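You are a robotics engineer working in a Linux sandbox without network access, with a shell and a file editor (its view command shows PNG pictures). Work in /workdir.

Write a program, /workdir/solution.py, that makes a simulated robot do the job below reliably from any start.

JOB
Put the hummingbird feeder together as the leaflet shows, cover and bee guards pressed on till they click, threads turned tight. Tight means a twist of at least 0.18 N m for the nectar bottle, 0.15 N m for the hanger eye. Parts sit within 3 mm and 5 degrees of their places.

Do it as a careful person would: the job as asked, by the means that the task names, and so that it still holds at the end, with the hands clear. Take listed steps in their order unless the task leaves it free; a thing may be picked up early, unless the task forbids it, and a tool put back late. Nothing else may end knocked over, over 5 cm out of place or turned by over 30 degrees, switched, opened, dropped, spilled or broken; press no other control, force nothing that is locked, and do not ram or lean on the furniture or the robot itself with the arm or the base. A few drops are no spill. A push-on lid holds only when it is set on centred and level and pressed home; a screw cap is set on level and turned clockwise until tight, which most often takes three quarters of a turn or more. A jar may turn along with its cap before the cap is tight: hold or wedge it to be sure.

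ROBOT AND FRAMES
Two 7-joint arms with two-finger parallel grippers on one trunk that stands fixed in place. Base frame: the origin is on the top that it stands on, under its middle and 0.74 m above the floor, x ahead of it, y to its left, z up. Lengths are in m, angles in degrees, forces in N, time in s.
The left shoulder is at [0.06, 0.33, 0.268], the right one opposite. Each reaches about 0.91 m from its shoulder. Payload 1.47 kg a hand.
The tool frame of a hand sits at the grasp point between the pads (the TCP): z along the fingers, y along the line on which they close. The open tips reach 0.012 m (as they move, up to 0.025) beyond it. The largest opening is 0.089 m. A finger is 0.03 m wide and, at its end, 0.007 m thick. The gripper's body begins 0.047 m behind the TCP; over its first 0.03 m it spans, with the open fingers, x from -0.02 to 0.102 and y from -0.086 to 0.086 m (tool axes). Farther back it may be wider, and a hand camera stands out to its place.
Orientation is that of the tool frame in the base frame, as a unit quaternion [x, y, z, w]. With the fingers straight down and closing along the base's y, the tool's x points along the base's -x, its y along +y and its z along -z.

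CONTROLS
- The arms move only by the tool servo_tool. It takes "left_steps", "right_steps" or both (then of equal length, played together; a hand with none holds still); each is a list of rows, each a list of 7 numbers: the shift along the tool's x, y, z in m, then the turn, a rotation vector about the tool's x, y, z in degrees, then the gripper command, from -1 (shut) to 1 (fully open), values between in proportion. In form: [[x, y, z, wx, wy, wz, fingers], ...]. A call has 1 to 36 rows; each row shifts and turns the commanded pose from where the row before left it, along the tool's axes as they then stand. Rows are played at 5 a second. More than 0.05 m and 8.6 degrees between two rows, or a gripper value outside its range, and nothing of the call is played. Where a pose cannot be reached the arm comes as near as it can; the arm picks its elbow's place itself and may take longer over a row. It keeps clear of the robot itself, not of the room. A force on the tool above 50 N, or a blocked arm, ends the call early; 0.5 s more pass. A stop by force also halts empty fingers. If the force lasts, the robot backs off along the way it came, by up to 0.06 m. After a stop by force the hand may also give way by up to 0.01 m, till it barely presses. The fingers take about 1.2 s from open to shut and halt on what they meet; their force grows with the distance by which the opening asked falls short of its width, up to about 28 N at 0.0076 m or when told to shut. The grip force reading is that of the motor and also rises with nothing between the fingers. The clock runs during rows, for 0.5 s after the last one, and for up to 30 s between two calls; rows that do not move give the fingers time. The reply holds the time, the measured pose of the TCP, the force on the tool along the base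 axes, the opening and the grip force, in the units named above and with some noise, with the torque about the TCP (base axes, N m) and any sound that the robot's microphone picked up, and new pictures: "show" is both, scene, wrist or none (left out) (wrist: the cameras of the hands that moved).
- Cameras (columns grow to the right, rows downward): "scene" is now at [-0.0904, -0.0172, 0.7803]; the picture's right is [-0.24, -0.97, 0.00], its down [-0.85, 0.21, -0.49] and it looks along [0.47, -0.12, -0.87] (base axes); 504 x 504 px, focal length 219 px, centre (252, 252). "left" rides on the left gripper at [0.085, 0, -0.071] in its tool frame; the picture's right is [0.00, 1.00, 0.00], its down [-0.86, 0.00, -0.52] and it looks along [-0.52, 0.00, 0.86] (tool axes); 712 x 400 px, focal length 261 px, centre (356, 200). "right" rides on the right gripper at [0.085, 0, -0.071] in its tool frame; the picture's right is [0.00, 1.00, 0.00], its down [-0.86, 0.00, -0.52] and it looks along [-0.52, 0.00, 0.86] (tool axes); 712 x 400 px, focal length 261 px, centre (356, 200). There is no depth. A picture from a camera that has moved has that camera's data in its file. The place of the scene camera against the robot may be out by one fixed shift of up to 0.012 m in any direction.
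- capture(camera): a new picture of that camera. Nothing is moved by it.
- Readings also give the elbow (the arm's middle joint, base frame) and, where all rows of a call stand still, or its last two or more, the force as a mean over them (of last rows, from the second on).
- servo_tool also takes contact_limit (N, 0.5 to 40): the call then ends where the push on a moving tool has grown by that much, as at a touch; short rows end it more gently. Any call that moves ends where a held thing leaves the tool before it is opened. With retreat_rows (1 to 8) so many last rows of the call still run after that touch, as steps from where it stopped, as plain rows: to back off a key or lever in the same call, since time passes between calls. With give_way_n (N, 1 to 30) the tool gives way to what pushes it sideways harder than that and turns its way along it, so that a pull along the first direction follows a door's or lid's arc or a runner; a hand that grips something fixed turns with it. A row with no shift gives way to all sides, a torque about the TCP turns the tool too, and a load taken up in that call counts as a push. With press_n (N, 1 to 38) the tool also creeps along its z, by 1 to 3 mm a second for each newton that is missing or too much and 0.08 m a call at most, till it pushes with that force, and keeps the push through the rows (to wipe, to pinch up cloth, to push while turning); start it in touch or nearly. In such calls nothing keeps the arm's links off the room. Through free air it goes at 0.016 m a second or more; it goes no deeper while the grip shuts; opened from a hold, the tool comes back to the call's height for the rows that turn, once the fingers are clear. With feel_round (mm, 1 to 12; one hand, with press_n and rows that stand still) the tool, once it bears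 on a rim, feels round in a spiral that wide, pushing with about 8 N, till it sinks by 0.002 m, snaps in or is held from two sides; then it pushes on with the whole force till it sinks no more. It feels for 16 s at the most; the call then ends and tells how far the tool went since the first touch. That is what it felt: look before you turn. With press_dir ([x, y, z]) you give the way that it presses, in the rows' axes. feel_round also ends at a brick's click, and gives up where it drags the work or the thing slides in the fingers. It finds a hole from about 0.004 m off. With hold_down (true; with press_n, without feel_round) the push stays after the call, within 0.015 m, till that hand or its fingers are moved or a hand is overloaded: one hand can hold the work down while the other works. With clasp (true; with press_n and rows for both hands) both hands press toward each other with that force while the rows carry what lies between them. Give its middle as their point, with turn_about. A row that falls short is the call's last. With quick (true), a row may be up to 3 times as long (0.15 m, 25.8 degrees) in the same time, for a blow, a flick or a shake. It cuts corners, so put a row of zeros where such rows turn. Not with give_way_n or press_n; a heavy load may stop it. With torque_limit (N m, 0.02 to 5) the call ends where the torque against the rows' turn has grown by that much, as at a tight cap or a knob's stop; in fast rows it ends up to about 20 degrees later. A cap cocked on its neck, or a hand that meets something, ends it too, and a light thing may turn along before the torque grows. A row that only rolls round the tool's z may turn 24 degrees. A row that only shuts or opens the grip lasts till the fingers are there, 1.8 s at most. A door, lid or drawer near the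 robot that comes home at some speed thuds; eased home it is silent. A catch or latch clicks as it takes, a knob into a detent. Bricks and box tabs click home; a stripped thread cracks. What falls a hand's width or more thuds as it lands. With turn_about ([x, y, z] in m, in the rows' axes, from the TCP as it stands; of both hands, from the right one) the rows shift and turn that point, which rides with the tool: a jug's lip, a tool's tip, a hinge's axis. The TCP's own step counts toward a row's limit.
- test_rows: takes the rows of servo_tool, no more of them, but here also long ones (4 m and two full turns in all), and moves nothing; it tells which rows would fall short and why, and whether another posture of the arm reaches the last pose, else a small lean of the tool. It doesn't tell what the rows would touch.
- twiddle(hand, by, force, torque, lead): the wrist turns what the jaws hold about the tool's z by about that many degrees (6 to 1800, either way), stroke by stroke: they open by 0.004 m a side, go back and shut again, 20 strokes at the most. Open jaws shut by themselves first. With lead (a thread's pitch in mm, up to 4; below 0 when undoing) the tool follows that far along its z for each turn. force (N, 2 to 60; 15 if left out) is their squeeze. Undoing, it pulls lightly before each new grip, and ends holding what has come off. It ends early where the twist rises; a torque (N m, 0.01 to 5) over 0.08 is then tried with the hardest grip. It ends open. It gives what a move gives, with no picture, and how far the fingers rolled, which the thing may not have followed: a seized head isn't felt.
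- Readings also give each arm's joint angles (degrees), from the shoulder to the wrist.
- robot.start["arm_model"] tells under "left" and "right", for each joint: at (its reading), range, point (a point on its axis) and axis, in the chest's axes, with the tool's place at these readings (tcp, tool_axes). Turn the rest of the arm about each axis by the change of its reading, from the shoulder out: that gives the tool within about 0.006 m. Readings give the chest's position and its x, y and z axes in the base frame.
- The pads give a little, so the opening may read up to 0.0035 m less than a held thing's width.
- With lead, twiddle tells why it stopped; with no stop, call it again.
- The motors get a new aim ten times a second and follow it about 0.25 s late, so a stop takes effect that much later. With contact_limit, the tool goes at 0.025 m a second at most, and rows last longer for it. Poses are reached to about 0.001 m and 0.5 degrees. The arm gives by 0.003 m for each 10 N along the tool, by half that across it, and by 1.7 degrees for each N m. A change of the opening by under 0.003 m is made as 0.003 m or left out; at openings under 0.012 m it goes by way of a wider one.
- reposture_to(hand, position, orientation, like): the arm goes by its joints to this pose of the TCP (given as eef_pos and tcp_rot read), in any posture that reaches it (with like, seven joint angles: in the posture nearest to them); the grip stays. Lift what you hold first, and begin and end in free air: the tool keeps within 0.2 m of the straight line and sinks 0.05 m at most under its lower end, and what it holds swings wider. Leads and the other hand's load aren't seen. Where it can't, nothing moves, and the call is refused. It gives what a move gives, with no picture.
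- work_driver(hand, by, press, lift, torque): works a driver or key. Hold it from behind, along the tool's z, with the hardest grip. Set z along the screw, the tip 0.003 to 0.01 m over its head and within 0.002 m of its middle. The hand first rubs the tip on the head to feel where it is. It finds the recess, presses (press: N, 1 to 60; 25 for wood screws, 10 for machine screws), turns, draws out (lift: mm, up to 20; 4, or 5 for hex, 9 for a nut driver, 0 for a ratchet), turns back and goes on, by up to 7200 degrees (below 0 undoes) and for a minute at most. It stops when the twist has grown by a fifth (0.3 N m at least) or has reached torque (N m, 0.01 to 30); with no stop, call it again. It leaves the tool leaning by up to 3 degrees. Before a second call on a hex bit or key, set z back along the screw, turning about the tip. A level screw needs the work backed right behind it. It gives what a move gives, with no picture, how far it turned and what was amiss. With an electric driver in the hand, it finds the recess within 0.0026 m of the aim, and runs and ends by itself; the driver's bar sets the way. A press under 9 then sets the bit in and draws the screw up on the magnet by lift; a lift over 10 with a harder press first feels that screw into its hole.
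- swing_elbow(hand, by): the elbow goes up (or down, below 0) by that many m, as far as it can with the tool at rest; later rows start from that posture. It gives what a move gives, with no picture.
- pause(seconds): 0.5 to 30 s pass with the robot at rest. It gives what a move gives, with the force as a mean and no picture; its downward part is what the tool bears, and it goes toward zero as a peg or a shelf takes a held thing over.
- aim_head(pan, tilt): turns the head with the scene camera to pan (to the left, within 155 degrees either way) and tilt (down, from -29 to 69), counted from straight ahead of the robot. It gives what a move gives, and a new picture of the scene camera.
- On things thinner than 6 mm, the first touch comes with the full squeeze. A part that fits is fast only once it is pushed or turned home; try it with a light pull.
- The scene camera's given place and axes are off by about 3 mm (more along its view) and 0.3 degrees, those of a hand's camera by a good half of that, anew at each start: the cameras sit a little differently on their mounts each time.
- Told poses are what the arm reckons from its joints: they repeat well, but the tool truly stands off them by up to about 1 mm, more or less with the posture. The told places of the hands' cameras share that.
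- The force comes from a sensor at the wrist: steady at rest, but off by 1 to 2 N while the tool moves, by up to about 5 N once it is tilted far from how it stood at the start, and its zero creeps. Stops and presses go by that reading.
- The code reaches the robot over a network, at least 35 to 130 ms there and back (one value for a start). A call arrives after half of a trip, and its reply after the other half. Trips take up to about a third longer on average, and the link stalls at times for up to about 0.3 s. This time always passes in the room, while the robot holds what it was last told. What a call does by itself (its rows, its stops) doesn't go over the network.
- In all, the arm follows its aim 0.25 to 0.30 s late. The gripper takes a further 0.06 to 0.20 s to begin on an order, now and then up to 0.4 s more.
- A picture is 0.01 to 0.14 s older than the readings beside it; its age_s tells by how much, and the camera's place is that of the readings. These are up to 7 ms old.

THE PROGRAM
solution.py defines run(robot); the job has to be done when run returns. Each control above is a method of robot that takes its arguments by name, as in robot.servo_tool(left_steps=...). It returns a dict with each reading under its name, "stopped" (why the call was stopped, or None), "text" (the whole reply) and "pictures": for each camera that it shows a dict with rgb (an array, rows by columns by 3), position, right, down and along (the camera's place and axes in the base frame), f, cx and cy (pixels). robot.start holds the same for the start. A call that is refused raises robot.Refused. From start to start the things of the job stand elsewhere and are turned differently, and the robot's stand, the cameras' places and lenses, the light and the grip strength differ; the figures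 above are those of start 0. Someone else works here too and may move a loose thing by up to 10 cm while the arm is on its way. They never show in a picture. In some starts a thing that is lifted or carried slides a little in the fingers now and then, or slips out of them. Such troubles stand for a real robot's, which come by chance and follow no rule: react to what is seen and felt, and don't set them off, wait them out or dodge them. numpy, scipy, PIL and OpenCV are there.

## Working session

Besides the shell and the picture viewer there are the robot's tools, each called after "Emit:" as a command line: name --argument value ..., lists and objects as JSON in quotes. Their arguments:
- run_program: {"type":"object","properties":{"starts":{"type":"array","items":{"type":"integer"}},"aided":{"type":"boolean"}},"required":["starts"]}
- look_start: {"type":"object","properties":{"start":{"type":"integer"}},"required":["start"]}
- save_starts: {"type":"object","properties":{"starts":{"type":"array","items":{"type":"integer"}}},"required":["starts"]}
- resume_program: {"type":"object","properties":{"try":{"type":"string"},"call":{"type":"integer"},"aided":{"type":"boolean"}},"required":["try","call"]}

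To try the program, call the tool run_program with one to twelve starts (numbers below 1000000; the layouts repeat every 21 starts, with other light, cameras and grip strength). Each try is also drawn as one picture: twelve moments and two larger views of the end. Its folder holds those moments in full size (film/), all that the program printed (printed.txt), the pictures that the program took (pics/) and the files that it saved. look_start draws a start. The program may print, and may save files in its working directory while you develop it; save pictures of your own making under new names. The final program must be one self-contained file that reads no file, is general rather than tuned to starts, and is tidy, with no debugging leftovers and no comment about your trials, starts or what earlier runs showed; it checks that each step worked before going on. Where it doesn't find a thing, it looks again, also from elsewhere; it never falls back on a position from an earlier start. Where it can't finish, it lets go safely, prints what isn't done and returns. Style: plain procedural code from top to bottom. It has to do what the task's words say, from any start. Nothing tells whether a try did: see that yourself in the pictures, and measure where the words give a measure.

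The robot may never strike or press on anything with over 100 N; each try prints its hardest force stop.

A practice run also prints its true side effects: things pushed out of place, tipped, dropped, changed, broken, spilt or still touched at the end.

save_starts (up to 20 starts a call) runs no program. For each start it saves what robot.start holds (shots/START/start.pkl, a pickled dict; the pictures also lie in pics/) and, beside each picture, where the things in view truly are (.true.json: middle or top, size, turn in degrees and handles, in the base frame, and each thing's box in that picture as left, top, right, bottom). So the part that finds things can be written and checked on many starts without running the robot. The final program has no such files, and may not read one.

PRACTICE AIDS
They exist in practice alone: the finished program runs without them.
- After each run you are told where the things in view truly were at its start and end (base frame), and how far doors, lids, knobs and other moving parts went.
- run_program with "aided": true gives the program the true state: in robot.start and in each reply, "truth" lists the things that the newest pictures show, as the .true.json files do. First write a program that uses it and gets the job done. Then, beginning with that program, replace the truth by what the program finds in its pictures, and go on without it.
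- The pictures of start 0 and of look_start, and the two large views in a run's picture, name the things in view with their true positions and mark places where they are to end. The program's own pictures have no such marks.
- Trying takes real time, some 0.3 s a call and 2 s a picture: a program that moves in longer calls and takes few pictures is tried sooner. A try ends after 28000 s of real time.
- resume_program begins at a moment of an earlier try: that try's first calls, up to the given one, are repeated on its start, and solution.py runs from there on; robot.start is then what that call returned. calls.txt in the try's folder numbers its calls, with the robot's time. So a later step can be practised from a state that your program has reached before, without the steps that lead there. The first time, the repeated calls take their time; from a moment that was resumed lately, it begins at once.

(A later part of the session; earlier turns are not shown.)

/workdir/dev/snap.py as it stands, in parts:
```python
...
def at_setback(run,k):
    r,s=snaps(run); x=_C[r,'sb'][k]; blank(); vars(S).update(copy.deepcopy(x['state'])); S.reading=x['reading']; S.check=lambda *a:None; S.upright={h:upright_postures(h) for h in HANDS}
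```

Emit:
run_program --starts '[96,97,98,99,100,101,102,103,104,105,106,107]' --aided true

```text
start 96: the program ran to its end; ended at 779 s after 558 calls; force stops 0; side effects: none; picture: runs/022_start96/film.png
truly, at the start (base frame, m): feeder basin middle [0.217, 0.192, 0.017], turned 179.0 degrees; perch ring middle [0.238, -0.035, 0.006], turned 179.0 degrees; feeder flower middle [0.399, -0.023, 0.004], turned 11.0 degrees; feeder flower middle [0.031, -0.147, 0.004], turned 162.0 degrees; feeder flower middle [0.206, -0.217, 0.004], turned 83.0 degrees; feeder flower middle [0.379, 0.079, 0.004], turned -122.0 degrees; feeder flower middle [0.089, 0.17, 0.004], turned 13.0 degrees; ant moat middle [0.345, -0.295, 0.007], turned 48.0 degrees; feeder cover middle [0.241, 0.373, 0.018], turned 66.0 degrees; bee guard middle [0.403, 0.15, 0.007], turned 158.0 degrees; bee guard middle [0.079, 0.427, 0.007], turned -40.0 degrees; bee guard middle [0.147, 0.555, 0.007], turned -58.0 degrees; bee guard middle [0.125, 0.616, 0.007], turned 47.0 degrees; bee guard middle [0.369, 0.452, 0.007], turned -119.0 degrees; nectar bottle middle [0.28, 0.525, 0.026], turned -163.0 degrees; hanger eye middle [0.397, 0.278, 0.011], turned -68.0 degrees
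truly, at the end (base frame, m): feeder basin middle [0.253, 0.021, 0.017], turned 84.0 degrees; perch ring middle [0.253, 0.021, 0.014], turned 55.0 degrees; feeder flower middle [0.207, 0.028, 0.042], turned -16.0 degrees; feeder flower middle [0.286, -0.011, 0.042], turned -20.0 degrees; feeder flower middle [0.294, 0.043, 0.042], turned 37.0 degrees; feeder flower middle [0.245, 0.067, 0.042], turned 126.0 degrees; feeder flower middle [0.232, -0.02, 0.042], turned -99.0 degrees; ant moat middle [0.345, -0.295, 0.007], turned 48.0 degrees; feeder cover middle [0.253, 0.021, 0.041], turned 81.0 degrees; bee guard middle [0.207, 0.028, 0.053], turned 78.0 degrees; bee guard middle [0.294, 0.042, 0.053], turned 0.0 degrees; bee guard middle [0.286, -0.011, 0.053], turned -79.0 degrees; bee guard middle [0.245, 0.066, 0.053], turned 1.0 degrees; bee guard middle [0.232, -0.02, 0.053], turned 53.0 degrees; nectar bottle middle [0.253, 0.021, 0.121], turned -32.0 degrees; hanger eye middle [0.399, 0.276, 0.011], turned -66.0 degrees
Setback: the left arm may not go that way: it found no way there; nothing moved.
Setback: the bottle did not go home.
Setback: the left arm did not get through: None.
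Setback: the left arm did not get through: None.
Setback: the left arm did not get through: None.
Setback: the left arm did not get through: None.
Setback: the left arm did not get through: None.
Setback: the left arm did not get through: None.
Setback: the left arm did not get through: None.
Setback: the left arm did not get through: None.
Setback: the left arm did not get through: None.
Setback: the left arm did not get through: None.
Setback: the left arm did not get through: None.
Setback: the left arm did not get through: None.
Setback: the left arm did not get through: None.
Setback: the left arm did not get through: None.
Not done: bottle, moat, eye
t 778.7 calls 558 pics 74 cpu 44

start 97: the program ran to its end; ended at 421 s after 283 calls; force stops 0; side effects: none; picture: runs/022_start97/film.png
truly, at the start (base frame, m): feeder basin middle [0.394, -0.079, 0.017], turned -135.0 degrees; perch ring middle [0.522, -0.23, 0.006], turned -147.0 degrees; feeder flower middle [0.529, 0.039, 0.004], turned -86.0 degrees; feeder flower middle [0.702, -0.335, 0.004], turned -5.0 degrees; feeder flower middle [0.479, -0.018, 0.004], turned -27.0 degrees; feeder flower middle [0.731, -0.234, 0.004], turned 82.0 degrees; feeder flower middle [0.375, 0.118, 0.004], turned -131.0 degrees; ant moat middle [0.57, -0.421, 0.007], turned -160.0 degrees; feeder cover middle [0.128, -0.186, 0.018], turned 169.0 degrees; bee guard middle [0.318, 0.166, 0.007], turned -126.0 degrees; bee guard middle [0.444, 0.139, 0.007], turned 140.0 degrees; nectar bottle middle [0.252, 0.011, 0.026], turned -12.0 degrees; hanger eye middle [0.093, 0.05, 0.011], turned -27.0 degrees; leaflet middle [0.379, -0.514, 0.133], turned 139.0 degrees
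truly, at the end (base frame, m): feeder basin middle [0.395, -0.078, 0.017], turned -137.0 degrees; perch ring middle [0.396, -0.078, 0.014], turned -46.0 degrees; feeder flower middle [0.436, -0.099, 0.042], turned -82.0 degrees; feeder flower middle [0.349, -0.085, 0.042], turned -158.0 degrees; ant moat middle [0.57, -0.421, 0.007], turned -160.0 degrees; feeder cover middle [0.395, -0.078, 0.041], turned 170.0 degrees; bee guard middle [0.318, 0.166, 0.007], turned -126.0 degrees; bee guard middle [0.275, 0.19, 0.007], turned 68.0 degrees; bee guard middle [0.525, -0.225, 0.007], turned -149.0 degrees; bee guard middle [0.003, 0.179, 0.007], turned -3.0 degrees; nectar bottle middle [0.2, -0.125, 0.076], turned 89.0 degrees; hanger eye middle [0.093, 0.05, 0.011], turned -27.0 degrees
Setback: the flower is not where it was.
Setback: the flower is not where it was.
Setback: the guard needs another grip.
Setback: the flower is not where it was.
Setback: the flower is not where it was.
Setback: the flower is out of reach.
Setback: the flower is out of reach.
Setback: the flower is out of reach.
Setback: the flower is out of reach.
Setback: the flower is out of reach.
Setback: the flower is out of reach.
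Setback: the flower is out of reach.
Not done: flower, guard, guard, guard, guard, guard, bottle, moat, eye
t 421.0 calls 283 pics 53 cpu 54

start 98: the program ran to its end; ended at 754 s after 518 calls; force stops 0; side effects: none; picture: runs/022_start98/film.png
truly, at the start (base frame, m): feeder basin middle [0.403, -0.203, 0.017], turned -141.0 degrees; perch ring middle [0.569, -0.3, 0.006], turned -44.0 degrees; feeder flower middle [0.63, -0.475, 0.004], turned -162.0 degrees; feeder flower middle [0.598, -0.121, 0.004], turned 19.0 degrees; feeder flower middle [0.461, -0.075, 0.004], turned -94.0 degrees; feeder flower middle [0.671, -0.416, 0.004], turned 112.0 degrees; feeder flower middle [0.707, -0.344, 0.004], turned -99.0 degrees; ant moat middle [0.685, -0.165, 0.007], turned 50.0 degrees; feeder cover middle [0.248, -0.124, 0.018], turned -139.0 degrees; bee guard middle [0.514, -0.163, 0.007], turned -121.0 degrees; bee guard middle [0.381, 0.192, 0.007], turned 22.0 degrees; bee guard middle [0.656, -0.064, 0.007], turned -48.0 degrees; bee guard middle [0.299, 0.121, 0.007], turned -140.0 degrees; nectar bottle middle [0.171, 0.057, 0.026], turned 115.0 degrees; hanger eye middle [0.493, 0.064, 0.011], turned 23.0 degrees; leaflet middle [0.389, -0.526, 0.133], turned 135.0 degrees
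truly, at the end (base frame, m): feeder basin middle [0.382, -0.2, 0.017], turned -149.0 degrees; perch ring middle [0.382, -0.199, 0.014], turned -27.0 degrees; feeder flower middle [0.35, -0.168, 0.043], turned -136.0 degrees; feeder flower middle [0.428, -0.208, 0.043], turned 79.0 degrees; feeder flower middle [0.341, -0.221, 0.043], turned -128.0 degrees; feeder flower middle [0.403, -0.16, 0.043], turned 85.0 degrees; feeder flower middle [0.389, -0.246, 0.043], turned -129.0 degrees; ant moat middle [0.382, -0.2, 0.181], turned 0.0 degrees; feeder cover middle [0.382, -0.2, 0.042], turned -99.0 degrees; bee guard middle [0.341, -0.221, 0.054], turned -107.0 degrees; bee guard middle [0.389, -0.246, 0.054], turned -172.0 degrees; bee guard middle [0.403, -0.159, 0.054], turned 1.0 degrees; bee guard middle [0.349, -0.168, 0.054], turned -117.0 degrees; bee guard middle [0.427, -0.208, 0.054], turned -161.0 degrees; nectar bottle middle [0.382, -0.2, 0.114], turned 63.0 degrees; hanger eye middle [0.382, -0.2, 0.205], turned 153.0 degrees
The feeder is assembled.
t 754.1 calls 518 pics 64 cpu 30

start 99: the program ran to its end; ended at 1373 s after 1273 calls; force stops 0; side effects: none; picture: runs/022_start99/film.png
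truly, at the start (base frame, m): feeder basin middle [0.309, -0.188, 0.017], turned 44.0 degrees; perch ring middle [0.46, -0.339, 0.006], turned 135.0 degrees; feeder flower middle [0.454, -0.154, 0.004], turned 102.0 degrees; feeder flower middle [0.678, -0.368, 0.004], turned 78.0 degrees; feeder flower middle [0.562, -0.166, 0.004], turned -44.0 degrees; feeder flower middle [0.714, -0.247, 0.004], turned -44.0 degrees; feeder flower middle [0.651, -0.295, 0.004], turned -120.0 degrees; ant moat middle [0.528, -0.502, 0.007], turned -23.0 degrees; feeder cover middle [0.12, -0.09, 0.018], turned -45.0 degrees; bee guard middle [0.432, -0.198, 0.007], turned 119.0 degrees; bee guard middle [0.515, -0.067, 0.007], turned 169.0 degrees; bee guard middle [0.435, -0.053, 0.007], turned 55.0 degrees; bee guard middle [0.381, 0.048, 0.007], turned -153.0 degrees; nectar bottle middle [0.139, 0.132, 0.026], turned -38.0 degrees; hanger eye middle [0.325, -0.008, 0.011], turned -139.0 degrees; leaflet middle [0.318, -0.589, 0.133], turned 116.0 degrees
truly, at the end (base frame, m): feeder basin middle [0.306, -0.187, 0.017], turned 41.0 degrees; perch ring middle [0.306, -0.186, 0.014], turned 123.0 degrees; feeder flower middle [0.267, -0.211, 0.042], turned 96.0 degrees; feeder flower middle [0.322, -0.144, 0.042], turned 94.0 degrees; feeder flower middle [0.27, -0.157, 0.042], turned 9.0 degrees; feeder flower middle [0.351, -0.189, 0.042], turned 77.0 degrees; feeder flower middle [0.317, -0.23, 0.042], turned -119.0 degrees; ant moat middle [0.528, -0.502, 0.007], turned -23.0 degrees; feeder cover middle [0.306, -0.187, 0.041], turned -21.0 degrees; bee guard middle [0.269, -0.121, 0.009], turned 92.0 degrees; bee guard middle [0.27, -0.158, 0.053], turned 131.0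 degrees; nectar bottle middle [0.139, 0.132, 0.026], turned -38.0 degrees; hanger eye middle [0.325, -0.008, 0.011], turned -139.0 degrees; leaflet middle [0.318, -0.589, 0.133], turned 116.0 degrees
Setback: the fingers came down on something at the ring.
Setback: the right arm did not reach its posture: None.
Setback: the guard slipped out of the fingers.
Setback: the guard is nowhere to be seen.
Setback: the guard is nowhere to be seen.
Setback: the guard is nowhere to be seen.
Setback: the guard is nowhere to be seen.
Setback: the guard is nowhere to be seen.
Setback: the guard is nowhere to be seen.
Setback: the guard is nowhere to be seen.
Setback: the guard is nowhere to be seen.
Setback: the guard is nowhere to be seen.
Setback: the guard is nowhere to be seen.
Setback: the guard is nowhere to be seen.
Setback: the guard is nowhere to be seen.
Not done: guard, bottle, moat, eye
t 1372.5 calls 1273 pics 439 cpu 73

start 100: the program ran to its end; ended at 852 s after 803 calls; force stops 0; side effects: none; picture: runs/022_start100/film.png
truly, at the start (base frame, m): feeder basin middle [0.2, -0.152, 0.017], turned 101.0 degrees; perch ring middle [0.109, -0.496, 0.006], turned 6.0 degrees; feeder flower middle [0.274, -0.661, 0.004], turned -10.0 degrees; feeder flower middle [0.087, -0.218, 0.004], turned 158.0 degrees; feeder flower middle [0.131, -0.658, 0.004], turned -166.0 degrees; feeder flower middle [0.333, -0.475, 0.004], turned -115.0 degrees; feeder flower middle [0.186, -0.275, 0.004], turned -31.0 degrees; ant moat middle [0.269, -0.359, 0.007], turned 48.0 degrees; feeder cover middle [0.173, 0.046, 0.018], turned 171.0 degrees; bee guard middle [0.357, -0.191, 0.007], turned -2.0 degrees; nectar bottle middle [0.187, 0.21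, 0.026], turned -24.0 degrees; hanger eye middle [0.051, 0.157, 0.011], turned -54.0 degrees
truly, at the end (base frame, m): feeder basin middle [0.2, -0.152, 0.017], turned 101.0 degrees; perch ring middle [0.08, -0.425, 0.006], turned -4.0 degrees; feeder flower middle [0.274, -0.661, 0.004], turned -10.0 degrees; feeder flower middle [0.087, -0.218, 0.004], turned 158.0 degrees; feeder flower middle [0.131, -0.658, 0.004], turned -166.0 degrees; feeder flower middle [0.333, -0.475, 0.004], turned -115.0 degrees; feeder flower middle [0.186, -0.275, 0.004], turned -31.0 degrees; ant moat middle [0.269, -0.359, 0.007], turned 48.0 degrees; feeder cover middle [0.173, 0.046, 0.018], turned 171.0 degrees; bee guard middle [0.285, 0.105, 0.007], turned 44.0 degrees; bee guard middle [0.357, -0.191, 0.007], turned -2.0 degrees; bee guard middle [0.303, 0.161, 0.007], turned -131.0 degrees; bee guard middle [0.337, 0.016, 0.007], turned 79.0 degrees; bee guard middle [0.281, 0.02, 0.007], turned 163.0 degrees; nectar bottle middle [0.187, 0.21, 0.026], turned -24.0 degrees; hanger eye middle [0.051, 0.157, 0.011], turned -54.0 degrees
Setback: the grip on the ring is 0 mm wide.
Setback: the ring slipped out of the fingers.
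Setback: the ring is nowhere to be seen.
Setback: the ring is nowhere to be seen.
Setback: the ring is nowhere to be seen.
Setback: the ring is nowhere to be seen.
Setback: the ring is nowhere to be seen.
Setback: the ring is nowhere to be seen.
Setback: the ring is nowhere to be seen.
Setback: the ring is nowhere to be seen.
Setback: the ring is nowhere to be seen.
Setback: the ring is nowhere to be seen.
Not done: ring, cover, flower, flower, flower, flower, flower, guard, guard, guard, guard, guard, bottle, moat, eye
t 852.1 calls 803 pics 336 cpu 73

start 101: the program ran to its end; ended at 866 s after 592 calls; force stops 0; side effects: none; picture: runs/022_start101/film.png
truly, at the start (base frame, m): feeder basin middle [0.381, -0.12, 0.017], turned 110.0 degrees; perch ring middle [0.578, -0.295, 0.006], turned 33.0 degrees; feeder flower middle [0.814, -0.269, 0.004], turned -10.0 degrees; feeder flower middle [0.626, -0.101, 0.004], turned -136.0 degrees; feeder flower middle [0.453, 0.031, 0.004], turned 153.0 degrees; feeder flower middle [0.557, -0.087, 0.004], turned 90.0 degrees; feeder flower middle [0.476, 0.097, 0.004], turned -123.0 degrees; ant moat middle [0.647, -0.477, 0.007], turned -60.0 degrees; feeder cover middle [0.171, -0.002, 0.018], turned -140.0 degrees; bee guard middle [0.503, -0.02, 0.007], turned 28.0 degrees; bee guard middle [0.427, 0.137, 0.007], turned 175.0 degrees; bee guard middle [0.399, 0.045, 0.007], turned -13.0 degrees; nectar bottle middle [0.03, 0.156, 0.026], turned 26.0 degrees; hanger eye middle [0.338, 0.047, 0.011], turned 155.0 degrees; leaflet middle [0.326, -0.462, 0.133], turned 131.0 degrees
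truly, at the end (base frame, m): feeder basin middle [0.381, -0.119, 0.017], turned 101.0 degrees; perch ring middle [0.381, -0.119, 0.014], turned 26.0 degrees; feeder flower middle [0.336, -0.128, 0.041], turned -85.0 degrees; feeder flower middle [0.423, -0.14, 0.041], turned 145.0 degrees; feeder flower middle [0.359, -0.079, 0.041], turned 133.0 degrees; feeder flower middle [0.413, -0.086, 0.041], turned -147.0 degrees; ant moat middle [0.381, -0.12, 0.18], turned 13.0 degrees; feeder cover middle [0.381, -0.12, 0.04], turned 173.0 degrees; bee guard middle [0.412, -0.086, 0.052], turned -175.0 degrees; bee guard middle [0.359, -0.079, 0.052], turned 21.0 degrees; bee guard middle [0.336, -0.128, 0.052], turned 175.0 degrees; bee guard middle [0.422, -0.139, 0.052], turned -39.0 degrees; nectar bottle middle [0.381, -0.12, 0.113], turned -145.0 degrees; hanger eye middle [0.381, -0.12, 0.204], turned 84.0 degrees; leaflet middle [0.326, -0.462, 0.133], turned 131.0 degrees
Setback: the right arm may not go that way: it found no way there; nothing moved.
Setback: the right arm may not go that way: it found no way there; nothing moved.
Setback: no free way for the left arm.
Setback: no free way for the left arm.
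Setback: no free way for the left arm.
Setback: no free way for the left arm.
Setback: the eye slipped out of the fingers.
The feeder is assembled.
t 865.9 calls 592 pics 74 cpu 57

start 102: the program ran to its end; ended at 792 s after 535 calls; force stops 0; side effects: none; picture: runs/022_start102/film.png
truly, at the start (base frame, m): feeder basin middle [0.392, -0.111, 0.017], turned -134.0 degrees; perch ring middle [0.504, -0.274, 0.006], turned -146.0 degrees; feeder flower middle [0.619, -0.408, 0.004], turned -133.0 degrees; feeder flower middle [0.663, -0.316, 0.004], turned 23.0 degrees; feeder flower middle [0.633, -0.159, 0.004], turned 64.0 degrees; feeder flower middle [0.524, -0.061, 0.004], turned -42.0 degrees; feeder flower middle [0.684, -0.242, 0.004], turned 18.0 degrees; ant moat middle [0.774, -0.264, 0.007], turned 32.0 degrees; feeder cover middle [0.283, 0.027, 0.018], turned 38.0 degrees; bee guard middle [0.338, 0.179, 0.007], turned -70.0 degrees; bee guard middle [0.444, 0.038, 0.007], turned 4.0 degrees; bee guard middle [0.482, -0.011, 0.007], turned 164.0 degrees; nectar bottle middle [0.183, 0.28, 0.026], turned 65.0 degrees; hanger eye middle [0.375, 0.227, 0.011], turned 167.0 degrees; leaflet middle [0.321, -0.519, 0.133], turned 150.0 degrees
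truly, at the end (base frame, m): feeder basin middle [0.388, -0.113, 0.017], turned -148.0 degrees; perch ring middle [0.389, -0.112, 0.014], turned -151.0 degrees; feeder flower middle [0.41, -0.153, 0.043], turned -42.0 degrees; feeder flower middle [0.393, -0.067, 0.043], turned -37.0 degrees; feeder flower middle [0.346, -0.093, 0.043], turned -122.0 degrees; feeder flower middle [0.433, -0.103, 0.043], turned 30.0 degrees; ant moat middle [0.387, -0.112, 0.181], turned -21.0 degrees; feeder cover middle [0.388, -0.112, 0.042], turned -6.0 degrees; bee guard middle [0.433, -0.103, 0.054], turned 3.0 degrees; bee guard middle [0.346, -0.094, 0.054], turned 116.0 degrees; bee guard middle [0.393, -0.067, 0.054], turned -17.0 degrees; nectar bottle middle [0.388, -0.112, 0.114], turned 35.0 degrees; hanger eye middle [0.388, -0.112, 0.205], turned -109.0 degrees
The feeder is assembled.
t 791.5 calls 535 pics 65 cpu 30

start 103: the program ran to its end; ended at 872 s after 575 calls; force stops 0; side effects: none; picture: runs/022_start103/film.png
truly, at the start (base frame, m): feeder basin middle [0.381, -0.106, 0.017], turned 132.0 degrees; perch ring middle [0.493, -0.278, 0.006], turned -133.0 degrees; feeder flower middle [0.742, -0.266, 0.004], turned -148.0 degrees; feeder flower middle [0.571, -0.122, 0.004], turned 108.0 degrees; feeder flower middle [0.533, -0.052, 0.004], turned 3.0 degrees; feeder flower middle [0.722, -0.346, 0.004], turned 62.0 degrees; feeder flower middle [0.645, -0.204, 0.004], turned 9.0 degrees; ant moat middle [0.594, -0.389, 0.007], turned 125.0 degrees; feeder cover middle [0.261, 0.032, 0.018], turned 53.0 degrees; bee guard middle [0.405, 0.145, 0.007], turned -86.0 degrees; bee guard middle [0.384, 0.193, 0.007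], turned -53.0 degrees; bee guard middle [0.463, -0.016, 0.007], turned 46.0 degrees; bee guard middle [0.432, 0.06, 0.007], turned 33.0 degrees; nectar bottle middle [0.23, 0.269, 0.026], turned 106.0 degrees; hanger eye middle [0.107, 0.14, 0.011], turned 68.0 degrees; leaflet middle [0.4, -0.498, 0.133], turned 133.0 degrees
truly, at the end (base frame, m): feeder basin middle [0.388, -0.103, 0.017], turned 113.0 degrees; perch ring middle [0.388, -0.103, 0.014], turned 177.0 degrees; feeder flower middle [0.413, -0.064, 0.042], turned -73.0 degrees; feeder flower middle [0.346, -0.12, 0.042], turned 85.0 degrees; feeder flower middle [0.359, -0.067, 0.042], turned -77.0 degrees; feeder flower middle [0.391, -0.149, 0.042], turned 154.0 degrees; feeder flower middle [0.433, -0.115, 0.042], turned 12.0 degrees; ant moat middle [0.388, -0.103, 0.18], turned 165.0 degrees; feeder cover middle [0.388, -0.103, 0.041], turned 40.0 degrees; bee guard middle [0.359, -0.068, 0.053], turned -88.0 degrees; bee guard middle [0.391, -0.149, 0.053], turned 107.0 degrees; bee guard middle [0.433, -0.114, 0.053], turned -175.0 degrees; bee guard middle [0.346, -0.12, 0.053], turned 32.0 degrees; bee guard middle [0.413, -0.064, 0.053], turned 19.0 degrees; nectar bottle middle [0.388, -0.103, 0.113], turned 126.0 degrees; hanger eye middle [0.388, -0.103, 0.204], turned 177.0 degrees
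Setback: the fingers came down on something at the cover.
Setback: the right arm did not reach its posture: None.
Setback: the moat did not go home.
The feeder is assembled.
t 871.5 calls 575 pics 71 cpu 34

start 104: the program ran to its end; ended at 1071 s after 960 calls; force stops 0; side effects: none; picture: runs/022_start104/film.png
truly, at the start (base frame, m): feeder basin middle [0.322, -0.166, 0.017], turned -48.0 degrees; perch ring middle [0.466, -0.308, 0.006], turned 148.0 degrees; feeder flower middle [0.67, -0.275, 0.004], turned 170.0 degrees; feeder flower middle [0.598, -0.396, 0.004], turned 79.0 degrees; feeder flower middle [0.735, -0.353, 0.004], turned -130.0 degrees; feeder flower middle [0.618, -0.124, 0.004], turned 94.0 degrees; feeder flower middle [0.47, -0.05, 0.004], turned 57.0 degrees; ant moat middle [0.556, -0.492, 0.007], turned 179.0 degrees; feeder cover middle [0.122, -0.128, 0.018], turned 41.0 degrees; bee guard middle [0.335, 0.013, 0.007], turned -71.0 degrees; bee guard middle [0.474, -0.11, 0.007], turned -115.0 degrees; bee guard middle [0.095, 0.223, 0.007], turned 95.0 degrees; bee guard middle [0.433, -0.085, 0.007], turned 37.0 degrees; bee guard middle [-0.048, 0.138, 0.007], turned -149.0 degrees; nectar bottle middle [0.243, -0.003, 0.026], turned -44.0 degrees; hanger eye middle [0.149, 0.096, 0.011], turned 91.0 degrees
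truly, at the end (base frame, m): feeder basin middle [0.322, -0.163, 0.017], turned -48.0 degrees; perch ring middle [0.322, -0.163, 0.014], turned -114.0 degrees; feeder flower middle [0.365, -0.181, 0.042], turned 135.0 degrees; feeder flower middle [0.299, -0.123, 0.042], turned 60.0 degrees; feeder flower middle [0.353, -0.128, 0.042], turned -11.0 degrees; feeder flower middle [0.618, -0.124, 0.004], turned 94.0 degrees; feeder flower middle [0.318, -0.208, 0.042], turned 62.0 degrees; ant moat middle [0.556, -0.492, 0.007], turned 179.0 degrees; feeder cover middle [0.322, -0.163, 0.041], turned 102.0 degrees; bee guard middle [0.095, 0.223, 0.007], turned 95.0 degrees; bee guard middle [-0.048, 0.138, 0.007], turned -149.0 degrees; nectar bottle middle [0.243, -0.003, 0.026], turned -44.0 degrees; hanger eye middle [0.149, 0.096, 0.011], turned 91.0 degrees
Setback: the right arm did not reach its posture: None.
Setback: the right arm did not reach its posture: None.
Setback: the flower is not where it was.
Setback: the flower is not where it was.
Setback: the flower is nowhere to be seen.
Setback: the flower is nowhere to be seen.
Setback: the flower is nowhere to be seen.
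Setback: the flower is nowhere to be seen.
Setback: the flower is nowhere to be seen.
Setback: the flower is nowhere to be seen.
Setback: the flower is nowhere to be seen.
Setback: the flower is nowhere to be seen.
Setback: the flower is nowhere to be seen.
Setback: the flower is nowhere to be seen.
Not done: flower, guard, guard, guard, guard, guard, bottle, moat, eye
t 1070.9 calls 960 pics 365 cpu 66

start 105: the program ran to its end; ended at 774 s after 537 calls; force stops 0; side effects: none; picture: runs/022_start105/film.png
truly, at the start (base frame, m): feeder basin middle [0.509, -0.17, 0.017], turned 33.0 degrees; perch ring middle [0.288, -0.11, 0.006], turned -87.0 degrees; feeder flower middle [0.156, -0.229, 0.004], turned 169.0 degrees; feeder flower middle [0.265, -0.376, 0.004], turned 72.0 degrees; feeder flower middle [0.361, -0.286, 0.004], turned 151.0 degrees; feeder flower middle [0.265, -0.281, 0.004], turned 80.0 degrees; feeder flower middle [0.552, -0.028, 0.004], turned 5.0 degrees; ant moat middle [0.039, -0.171, 0.007], turned -146.0 degrees; feeder cover middle [0.768, -0.244, 0.018], turned 148.0 degrees; bee guard middle [0.422, -0.308, 0.007], turned 10.0 degrees; bee guard middle [0.505, -0.011, 0.007], turned 177.0 degrees; bee guard middle [0.927, -0.304, 0.007], turned -139.0 degrees; bee guard middle [0.647, -0.177, 0.007], turned 167.0 degrees; bee guard middle [0.522, -0.333, 0.007], turned -23.0 degrees; nectar bottle middle [0.655, 0.048, 0.026], turned -119.0 degrees; hanger eye middle [0.781, -0.028, 0.011], turned -66.0 degrees
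truly, at the end (base frame, m): feeder basin middle [0.328, -0.047, 0.017], turned 33.0 degrees; perch ring middle [0.329, -0.048, 0.014], turned -87.0 degrees; feeder flower middle [0.291, -0.021, 0.042], turned -122.0 degrees; feeder flower middle [0.342, -0.004, 0.042], turned 98.0 degrees; feeder flower middle [0.292, -0.075, 0.042], turned -118.0 degrees; feeder flower middle [0.343, -0.091, 0.042], turned -45.0 degrees; ant moat middle [0.039, -0.171, 0.007], turned -146.0 degrees; feeder cover middle [0.328, -0.047, 0.041], turned 127.0 degrees; bee guard middle [0.291, -0.02, 0.053], turned 48.0 degrees; bee guard middle [0.291, -0.074, 0.053], turned 106.0 degrees; bee guard middle [0.374, -0.046, 0.053], turned 9.0 degrees; bee guard middle [0.343, -0.09, 0.053], turned -138.0 degrees; bee guard middle [0.342, -0.003, 0.053], turned -20.0 degrees; nectar bottle middle [0.328, -0.047, 0.121], turned -148.0 degrees; hanger eye middle [0.781, -0.028, 0.011], turned -66.0 degrees; leaflet middle [0.28, 0.133, 0.133], turned 6.0 degrees
Setback: the left arm did not get through: None.
Setback: the guard did not go home.
Setback: the bottle did not go home.
Setback: the right arm did not get through: None.
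Setback: the right arm did not get through: None.
Setback: the right arm did not get through: None.
Setback: the right arm did not get through: None.
Setback: the right arm did not get through: None.
Setback: the right arm did not get through: None.
Setback: the right arm did not get through: None.
Setback: the right arm did not get through: None.
Setback: the right arm did not get through: None.
Setback: the right arm did not get through: None.
Setback: the right arm did not get through: None.
Setback: the right arm did not get through: None.
Setback: the right arm did not get through: None.
Setback: the right arm did not get through: None.
Not done: bottle, moat, eye
t 774.1 calls 537 pics 77 cpu 33

start 106: the program ran to its end; ended at 853 s after 552 calls; force stops 0; side effects: none; picture: runs/022_start106/film.png
truly, at the start (base frame, m): feeder basin middle [0.313, -0.165, 0.017], turned 45.0 degrees; perch ring middle [0.445, -0.325, 0.006], turned 15.0 degrees; feeder flower middle [0.59, -0.229, 0.004], turned 142.0 degrees; feeder flower middle [0.516, -0.16, 0.004], turned -122.0 degrees; feeder flower middle [0.491, -0.536, 0.004], turned -96.0 degrees; feeder flower middle [0.421, 0.015, 0.004], turned 114.0 degrees; feeder flower middle [0.213, -0.238, 0.004], turned -117.0 degrees; ant moat middle [0.615, -0.551, 0.007], turned -27.0 degrees; feeder cover middle [0.085, -0.146, 0.018], turned -46.0 degrees; bee guard middle [0.277, 0.167, 0.007], turned 31.0 degrees; bee guard middle [0.251, 0.097, 0.007], turned -14.0 degrees; bee guard middle [0.321, 0.139, 0.007], turned 89.0 degrees; bee guard middle [0.374, 0.034, 0.007], turned 8.0 degrees; nectar bottle middle [0.081, 0.167, 0.026], turned 99.0 degrees; hanger eye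 middle [0.292, 0.021, 0.011], turned -141.0 degrees; leaflet middle [0.247, -0.546, 0.133], turned 130.0 degrees
truly, at the end (base frame, m): feeder basin middle [0.317, -0.161, 0.017], turned 12.0 degrees; perch ring middle [0.316, -0.161, 0.014], turned 69.0 degrees; feeder flower middle [0.319, -0.115, 0.043], turned 39.0 degrees; feeder flower middle [0.361, -0.15, 0.043], turned 167.0 degrees; feeder flower middle [0.287, -0.197, 0.043], turned 177.0 degrees; feeder flower middle [0.273, -0.145, 0.043], turned -178.0 degrees; ant moat middle [0.316, -0.161, 0.181], turned -38.0 degrees; feeder cover middle [0.316, -0.161, 0.042], turned -75.0 degrees; bee guard middle [0.273, -0.145, 0.054], turned -37.0 degrees; bee guard middle [0.287, -0.197, 0.054], turned -130.0 degrees; bee guard middle [0.361, -0.15, 0.054], turned -59.0 degrees; bee guard middle [0.319, -0.115, 0.054], turned -48.0 degrees; nectar bottle middle [0.316, -0.161, 0.114], turned -55.0 degrees; hanger eye middle [0.316, -0.161, 0.205], turned -66.0 degrees
Setback: the grip on the ring is 0 mm wide.
The feeder is assembled.
t 852.9 calls 552 pics 68 cpu 38

start 107: the program ran to its end; ended at 894 s after 590 calls; force stops 0; side effects: none; picture: runs/022_start107/film.png
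truly, at the start (base frame, m): feeder basin middle [0.349, 0.042, 0.017], turned -158.0 degrees; perch ring middle [0.642, 0.122, 0.006], turned 170.0 degrees; feeder flower middle [0.74, 0.353, 0.004], turned -77.0 degrees; feeder flower middle [0.801, 0.056, 0.004], turned 178.0 degrees; feeder flower middle [0.647, 0.286, 0.004], turned 136.0 degrees; feeder flower middle [0.505, 0.213, 0.004], turned -12.0 degrees; feeder flower middle [0.322, 0.25, 0.004], turned 14.0 degrees; ant moat middle [0.876, 0.193, 0.007], turned -107.0 degrees; feeder cover middle [0.131, 0.168, 0.018], turned -95.0 degrees; bee guard middle [0.51, 0.278, 0.007], turned -34.0 degrees; bee guard middle [0.386, 0.238, 0.007], turned -28.0 degrees; bee guard middle [0.376, 0.157, 0.007], turned 72.0 degrees; nectar bottle middle [0.24, 0.249, 0.026], turned 93.0 degrees; leaflet middle [0.698, -0.158, 0.133], turned -175.0 degrees
truly, at the end (base frame, m): feeder basin middle [0.351, 0.039, 0.017], turned -170.0 degrees; perch ring middle [0.351, 0.04, 0.014], turned -172.0 degrees; feeder flower middle [0.352, 0.085, 0.041], turned -178.0 degrees; feeder flower middle [0.394, 0.051, 0.041], turned -117.0 degrees; feeder flower middle [0.307, 0.056, 0.041], turned 97.0 degrees; feeder flower middle [0.321, 0.003, 0.041], turned -115.0 degrees; feeder flower middle [0.375, 0.0, 0.041], turned -48.0 degrees; ant moat middle [0.35, 0.039, 0.18], turned 8.0 degrees; feeder cover middle [0.35, 0.039, 0.04], turned -147.0 degrees; bee guard middle [0.375, 0.001, 0.052], turned -141.0 degrees; bee guard middle [0.394, 0.051, 0.052], turned -102.0 degrees; bee guard middle [0.352, 0.085, 0.052], turned -72.0 degrees; bee guard middle [0.321, 0.003, 0.052], turned 50.0 degrees; nectar bottle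 middle [0.35, 0.039, 0.113], turned -6.0 degrees; hanger eye middle [0.35, 0.039, 0.204], turned -155.0 degrees; leaflet middle [0.698, -0.158, 0.133], turned -175.0 degrees
The feeder is assembled.
t 894.4 calls 590 pics 70 cpu 38
```

```bash
cd /workdir
for s in 96 105; do echo == $s; grep -A14 "put_on bottle" runs/022_start$s/log.txt | grep -v -E "hover err|believed feeder|dots fit|feeder outline" | cut -c1-170 | head -14; done; grep -h "home at" runs/022*/log.txt | awk '{print int($NF+0.5)}' | sort -n | uniq -c | awk '{printf "%s:%s ",$2,$1}'; echo; grep -H -B1 "did not go home" runs/022*/log.txt | cut -c1-120
```

```text
== 96
 635.2 c449 p59 > put_on bottle left
 635.2 c449 p59 > follow left 1 [8.7,-39.1,31.8,147.5,21.1,68.5,82.5]
 639.3 c452 p60 load bottle [3.47,0.03,-0.9] [-0.,1.12,-0.] 0.549
 639.3 c452 p60    true-believed load (tool axes) [0.47,0.36,-2.7] tilt 0
 651.3 c459 p60 home at 50.8
 655.2 c461 p60 SETBACK the bottle did not go home
 655.2 c461 p60 > recover
 655.2 c461 p60 > set_down (left) True
 655.2 c461 p60 > follow left 1 [59.4,-15.6,0.6,136.3,0.2,59.4,18.]
 658.0 c464 p60 NEW basin [250.,0.,51.] tilt 0
 658.0 c464 p61 load bottle [-1.14,-0.12,-2.18] [0.,-0.68,0.] 0.256
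 658.0 c464 p61    true-believed load (tool axes) [0.06,-0.1,-3.1] tilt 0
== 105
 658.7 c440 p62 > put_on bottle right
 658.7 c440 p62 > follow right 1 [12.5,-3.5,-4.1,122.6,-0.3,61.,-147.]
 661.1 c443 p63 load bottle [2.43,-0.6,1.38] [0.,1.8,-0.] 0.414
 661.1 c443 p63    true-believed load (tool axes) [1.26,-0.26,-2.4] tilt 1
 673.9 c450 p63 home at 51.2
 678.0 c452 p63 SETBACK the bottle did not go home
 678.0 c452 p63 > recover
 678.0 c452 p63 > set_down (right) True
 678.0 c452 p63 > follow right 1 [39.2,-21.9,1.6,141.9,0.7,60.,-115.5]
 680.3 c455 p63 NEW basin [323.,-101.,50.] tilt 1
 680.3 c455 p64 load bottle [-2.2,-0.1,-1.51] [0.,-1.22,-0.] 0.261
 680.3 c455 p64    true-believed load (tool axes) [0.64,-0.37,-1.9] tilt 1
8:1 9:10 23:1 24:10 36:1 37:22 38:30 46:6 47:44 50:1 51:2 167:1 173:6 180:3 181:2 184:1 
runs/022_start103/log.txt- 656.5 c440 p62 home at 166.7
runs/022_start103/log.txt: 660.5 c442 p62 SETBACK the moat did not go home
--
runs/022_start105/log.txt- 387.0 c259 p41 click? 28 0 50.0 (-7.8 -3.3 27.9)
runs/022_start105/log.txt: 391.1 c261 p41 SETBACK the guard did not go home
--
runs/022_start105/log.txt- 673.9 c450 p63 home at 51.2
runs/022_start105/log.txt: 678.0 c452 p63 SETBACK the bottle did not go home
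--
runs/022_start96/log.txt- 651.3 c459 p60 home at 50.8
runs/022_start96/log.txt: 655.2 c461 p60 SETBACK the bottle did not go home
```

```bash
cd /workdir; grep -H -E "NEW|left the tool|WIDTH" runs/022*/log.txt | grep -v "WIDTH servo_tool 4\.[0-9] 2\|WIDTH servo_tool 2[0-9.]* 4\." | sed 's/runs.022_start//; s/.log.txt//; s/  */ /g' | cut -c1-110 | head -120
```

```text
100: 62.0 c42 p14 NEW ring [73.,-419.,6.] tilt 0
100: 77.2 c51 p16 STOP servo_tool stopped in row 4 (right hand): the held thing left the tool; the commanded p
100: 77.2 c51 p16 WIDTH servo_tool 4.9 0
100: 81.6 c54 p16 NEW ring [80.,-425.,6.] tilt 0
100: 101.6 c66 p22 NEW leaflet [-150.,-421.,133.] tilt 0
101: 284.2 c199 p35 NEW flower [527.,-249.,4.] tilt 0
101: 572.8 c404 p61 NEW bottle [527.,-250.,76.] tilt 0
101: 707.2 c487 p68 STOP servo_tool stopped in row 3 (left hand): the held thing left the tool; the commanded 
101: 707.2 c487 p68 WIDTH servo_tool 22.0 0
101: 711.2 c490 p68 NEW eye [332.,36.,11.] tilt 90
101: 752.2 c518 p71 NEW eye [528.,-250.,27.] tilt 0
102: 486.1 c339 p52 NEW bottle [195.,-149.,76.] tilt 0
102: 605.1 c414 p57 NEW moat [200.,-150.,7.] tilt 0
102: 677.8 c461 p62 NEW eye [525.,-249.,27.] tilt 0
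103: 96.7 c67 p19 NEW cover [321.,73.,18.] tilt 0
103: 525.3 c359 p56 NEW bottle [199.,-175.,76.] tilt 0
103: 680.8 c455 p63 NEW moat [276.,51.,7.] tilt 0
103: 754.4 c501 p68 NEW eye [200.,-150.,27.] tilt 0
103: 870.3 c574 p70 NEW basin [388.,-103.,17.] tilt 0
105: 115.8 c75 p19 NEW cover [300.,-124.,18.] tilt 0
105: 366.7 c247 p40 WIDTH servo_tool 16.0 12.4
105: 409.0 c273 p42 NEW guard [325.,-96.,7.] tilt 0
105: 648.8 c435 p61 NEW bottle [325.,-100.,76.] tilt 0
105: 680.3 c455 p63 NEW basin [323.,-101.,50.] tilt 1
105: 686.6 c461 p64 NEW basin [522.,-25.,57.] tilt 1
105: 693.8 c467 p65 NEW basin [650.,-274.,57.] tilt 0
105: 700.0 c473 p66 NEW basin [474.,-177.,58.] tilt 1
105: 706.7 c479 p67 NEW basin [325.,-76.,58.] tilt 1
105: 713.1 c485 p68 NEW basin [650.,-198.,59.] tilt 1
105: 722.2 c491 p69 NEW basin [450.,-174.,59.] tilt 1
105: 730.0 c497 p70 NEW basin [624.,-251.,59.] tilt 0
105: 735.9 c503 p71 NEW basin [575.,-51.,60.] tilt 0
105: 742.2 c509 p72 NEW basin [425.,-175.,60.] tilt 0
105: 749.3 c515 p73 NEW basin [576.,-76.,61.] tilt 0
105: 755.3 c521 p74 NEW basin [598.,-275.,61.] tilt 1
105: 768.4 c533 p76 NEW basin [326.,-51.,63.] tilt 0
106: 61.2 c43 p14 NEW ring [391.,-348.,6.] tilt 0
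106: 551.6 c364 p55 NEW bottle [451.,-299.,76.] tilt 0
106: 710.1 c459 p63 NEW eye [453.,-300.,11.] tilt 90
106: 740.2 c479 p65 NEW eye [449.,-302.,27.] tilt 0
107: 205.8 c134 p26 NEW flower [326.,-151.,4.] tilt 0
107: 564.9 c378 p55 NEW bottle [350.,-150.,76.] tilt 0
107: 683.3 c450 p60 NEW moat [325.,-151.,7.] tilt 0
107: 750.0 c496 p65 NEW eye [254.,198.,11.] tilt 90
107: 783.3 c517 p67 NEW eye [324.,-148.,27.] tilt 0
96: 58.2 c44 p15 NEW leaflet [-169.,-21.,133.] tilt 0
96: 110.2 c76 p19 NEW cover [250.,-75.,18.] tilt 0
96: 481.7 c350 p48 NEW guard [250.,-1.,7.] tilt 0
96: 625.6 c444 p58 NEW bottle [251.,-1.,76.] tilt 0
96: 658.0 c464 p60 NEW basin [250.,0.,51.] tilt 0
96: 668.4 c471 p61 NEW basin [223.,-203.,56.] tilt 1
96: 677.1 c478 p62 WIDTH reposture_to 50.8 52.4
96: 682.4 c481 p62 NEW basin [204.,662.,58.] tilt 10
96: 682.4 c481 p62 NEW ring [204.,663.,55.] tilt 10
96: 682.4 c481 p62 NEW flower [239.,699.,74.] tilt 10
96: 682.4 c481 p62 NEW flower [164.,656.,90.] tilt 10
96: 682.4 c481 p62 NEW flower [203.,620.,88.] tilt 10
96: 682.4 c481 p62 NEW flower [250.,646.,78.] tilt 10
96: 682.4 c481 p62 NEW flower [185.,705.,82.] tilt 10
96: 682.4 c481 p62 NEW cover [208.,664.,81.] tilt 10
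96: 682.4 c481 p62 NEW guard [240.,699.,85.] tilt 10
96: 682.4 c481 p62 NEW guard [205.,620.,99.] tilt 10
96: 682.4 c481 p62 NEW guard [165.,657.,101.] tilt 10
96: 682.4 c481 p62 NEW guard [251.,646.,89.] tilt 10
96: 682.4 c481 p62 NEW guard [187.,706.,93.] tilt 10
96: 682.4 c482 p63 WIDTH servo_tool 52.0 50.8
96: 689.7 c487 p63 NEW basin [-75.,674.,59.] tilt 1
96: 699.1 c494 p64 NEW basin [225.,676.,59.] tilt 1
96: 710.4 c502 p65 NEW basin [77.,-151.,60.] tilt 1
96: 716.3 c508 p66 NEW basin [248.,1.,61.] tilt 1
96: 722.5 c514 p67 NEW basin [274.,-175.,61.] tilt 0
96: 730.0 c521 p68 NEW basin [102.,-149.,61.] tilt 1
96: 744.5 c529 p69 NEW basin [-251.,501.,61.] tilt 1
96: 750.7 c535 p70 NEW basin [-250.,751.,62.] tilt 0
96: 773.7 c554 p73 NEW basin [250.,25.,63.] tilt 0
97: 392.0 c260 p46 NEW guard [525.,-225.,7.] tilt 0
97: 404.7 c268 p47 NEW bottle [200.,-125.,76.] tilt 0
98: 484.8 c341 p52 NEW bottle [550.,-325.,76.] tilt 0
98: 638.6 c441 p60 NEW eye [550.,-325.,27.] tilt 0
98: 654.2 c450 p61 NEW basin [380.,-201.,17.] tilt 0
99: 56.7 c40 p14 NEW ring [540.,-316.,6.] tilt 0
99: 145.1 c98 p22 NEW cover [-251.,-150.,18.] tilt 0
99: 475.0 c326 p50 WIDTH reposture_to 15.9 1.7
99: 479.7 c329 p50 NEW guard [269.,-121.,9.] tilt 149
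99: 518.8 c353 p53 NEW guard [475.,-274.,7.] tilt 0
```

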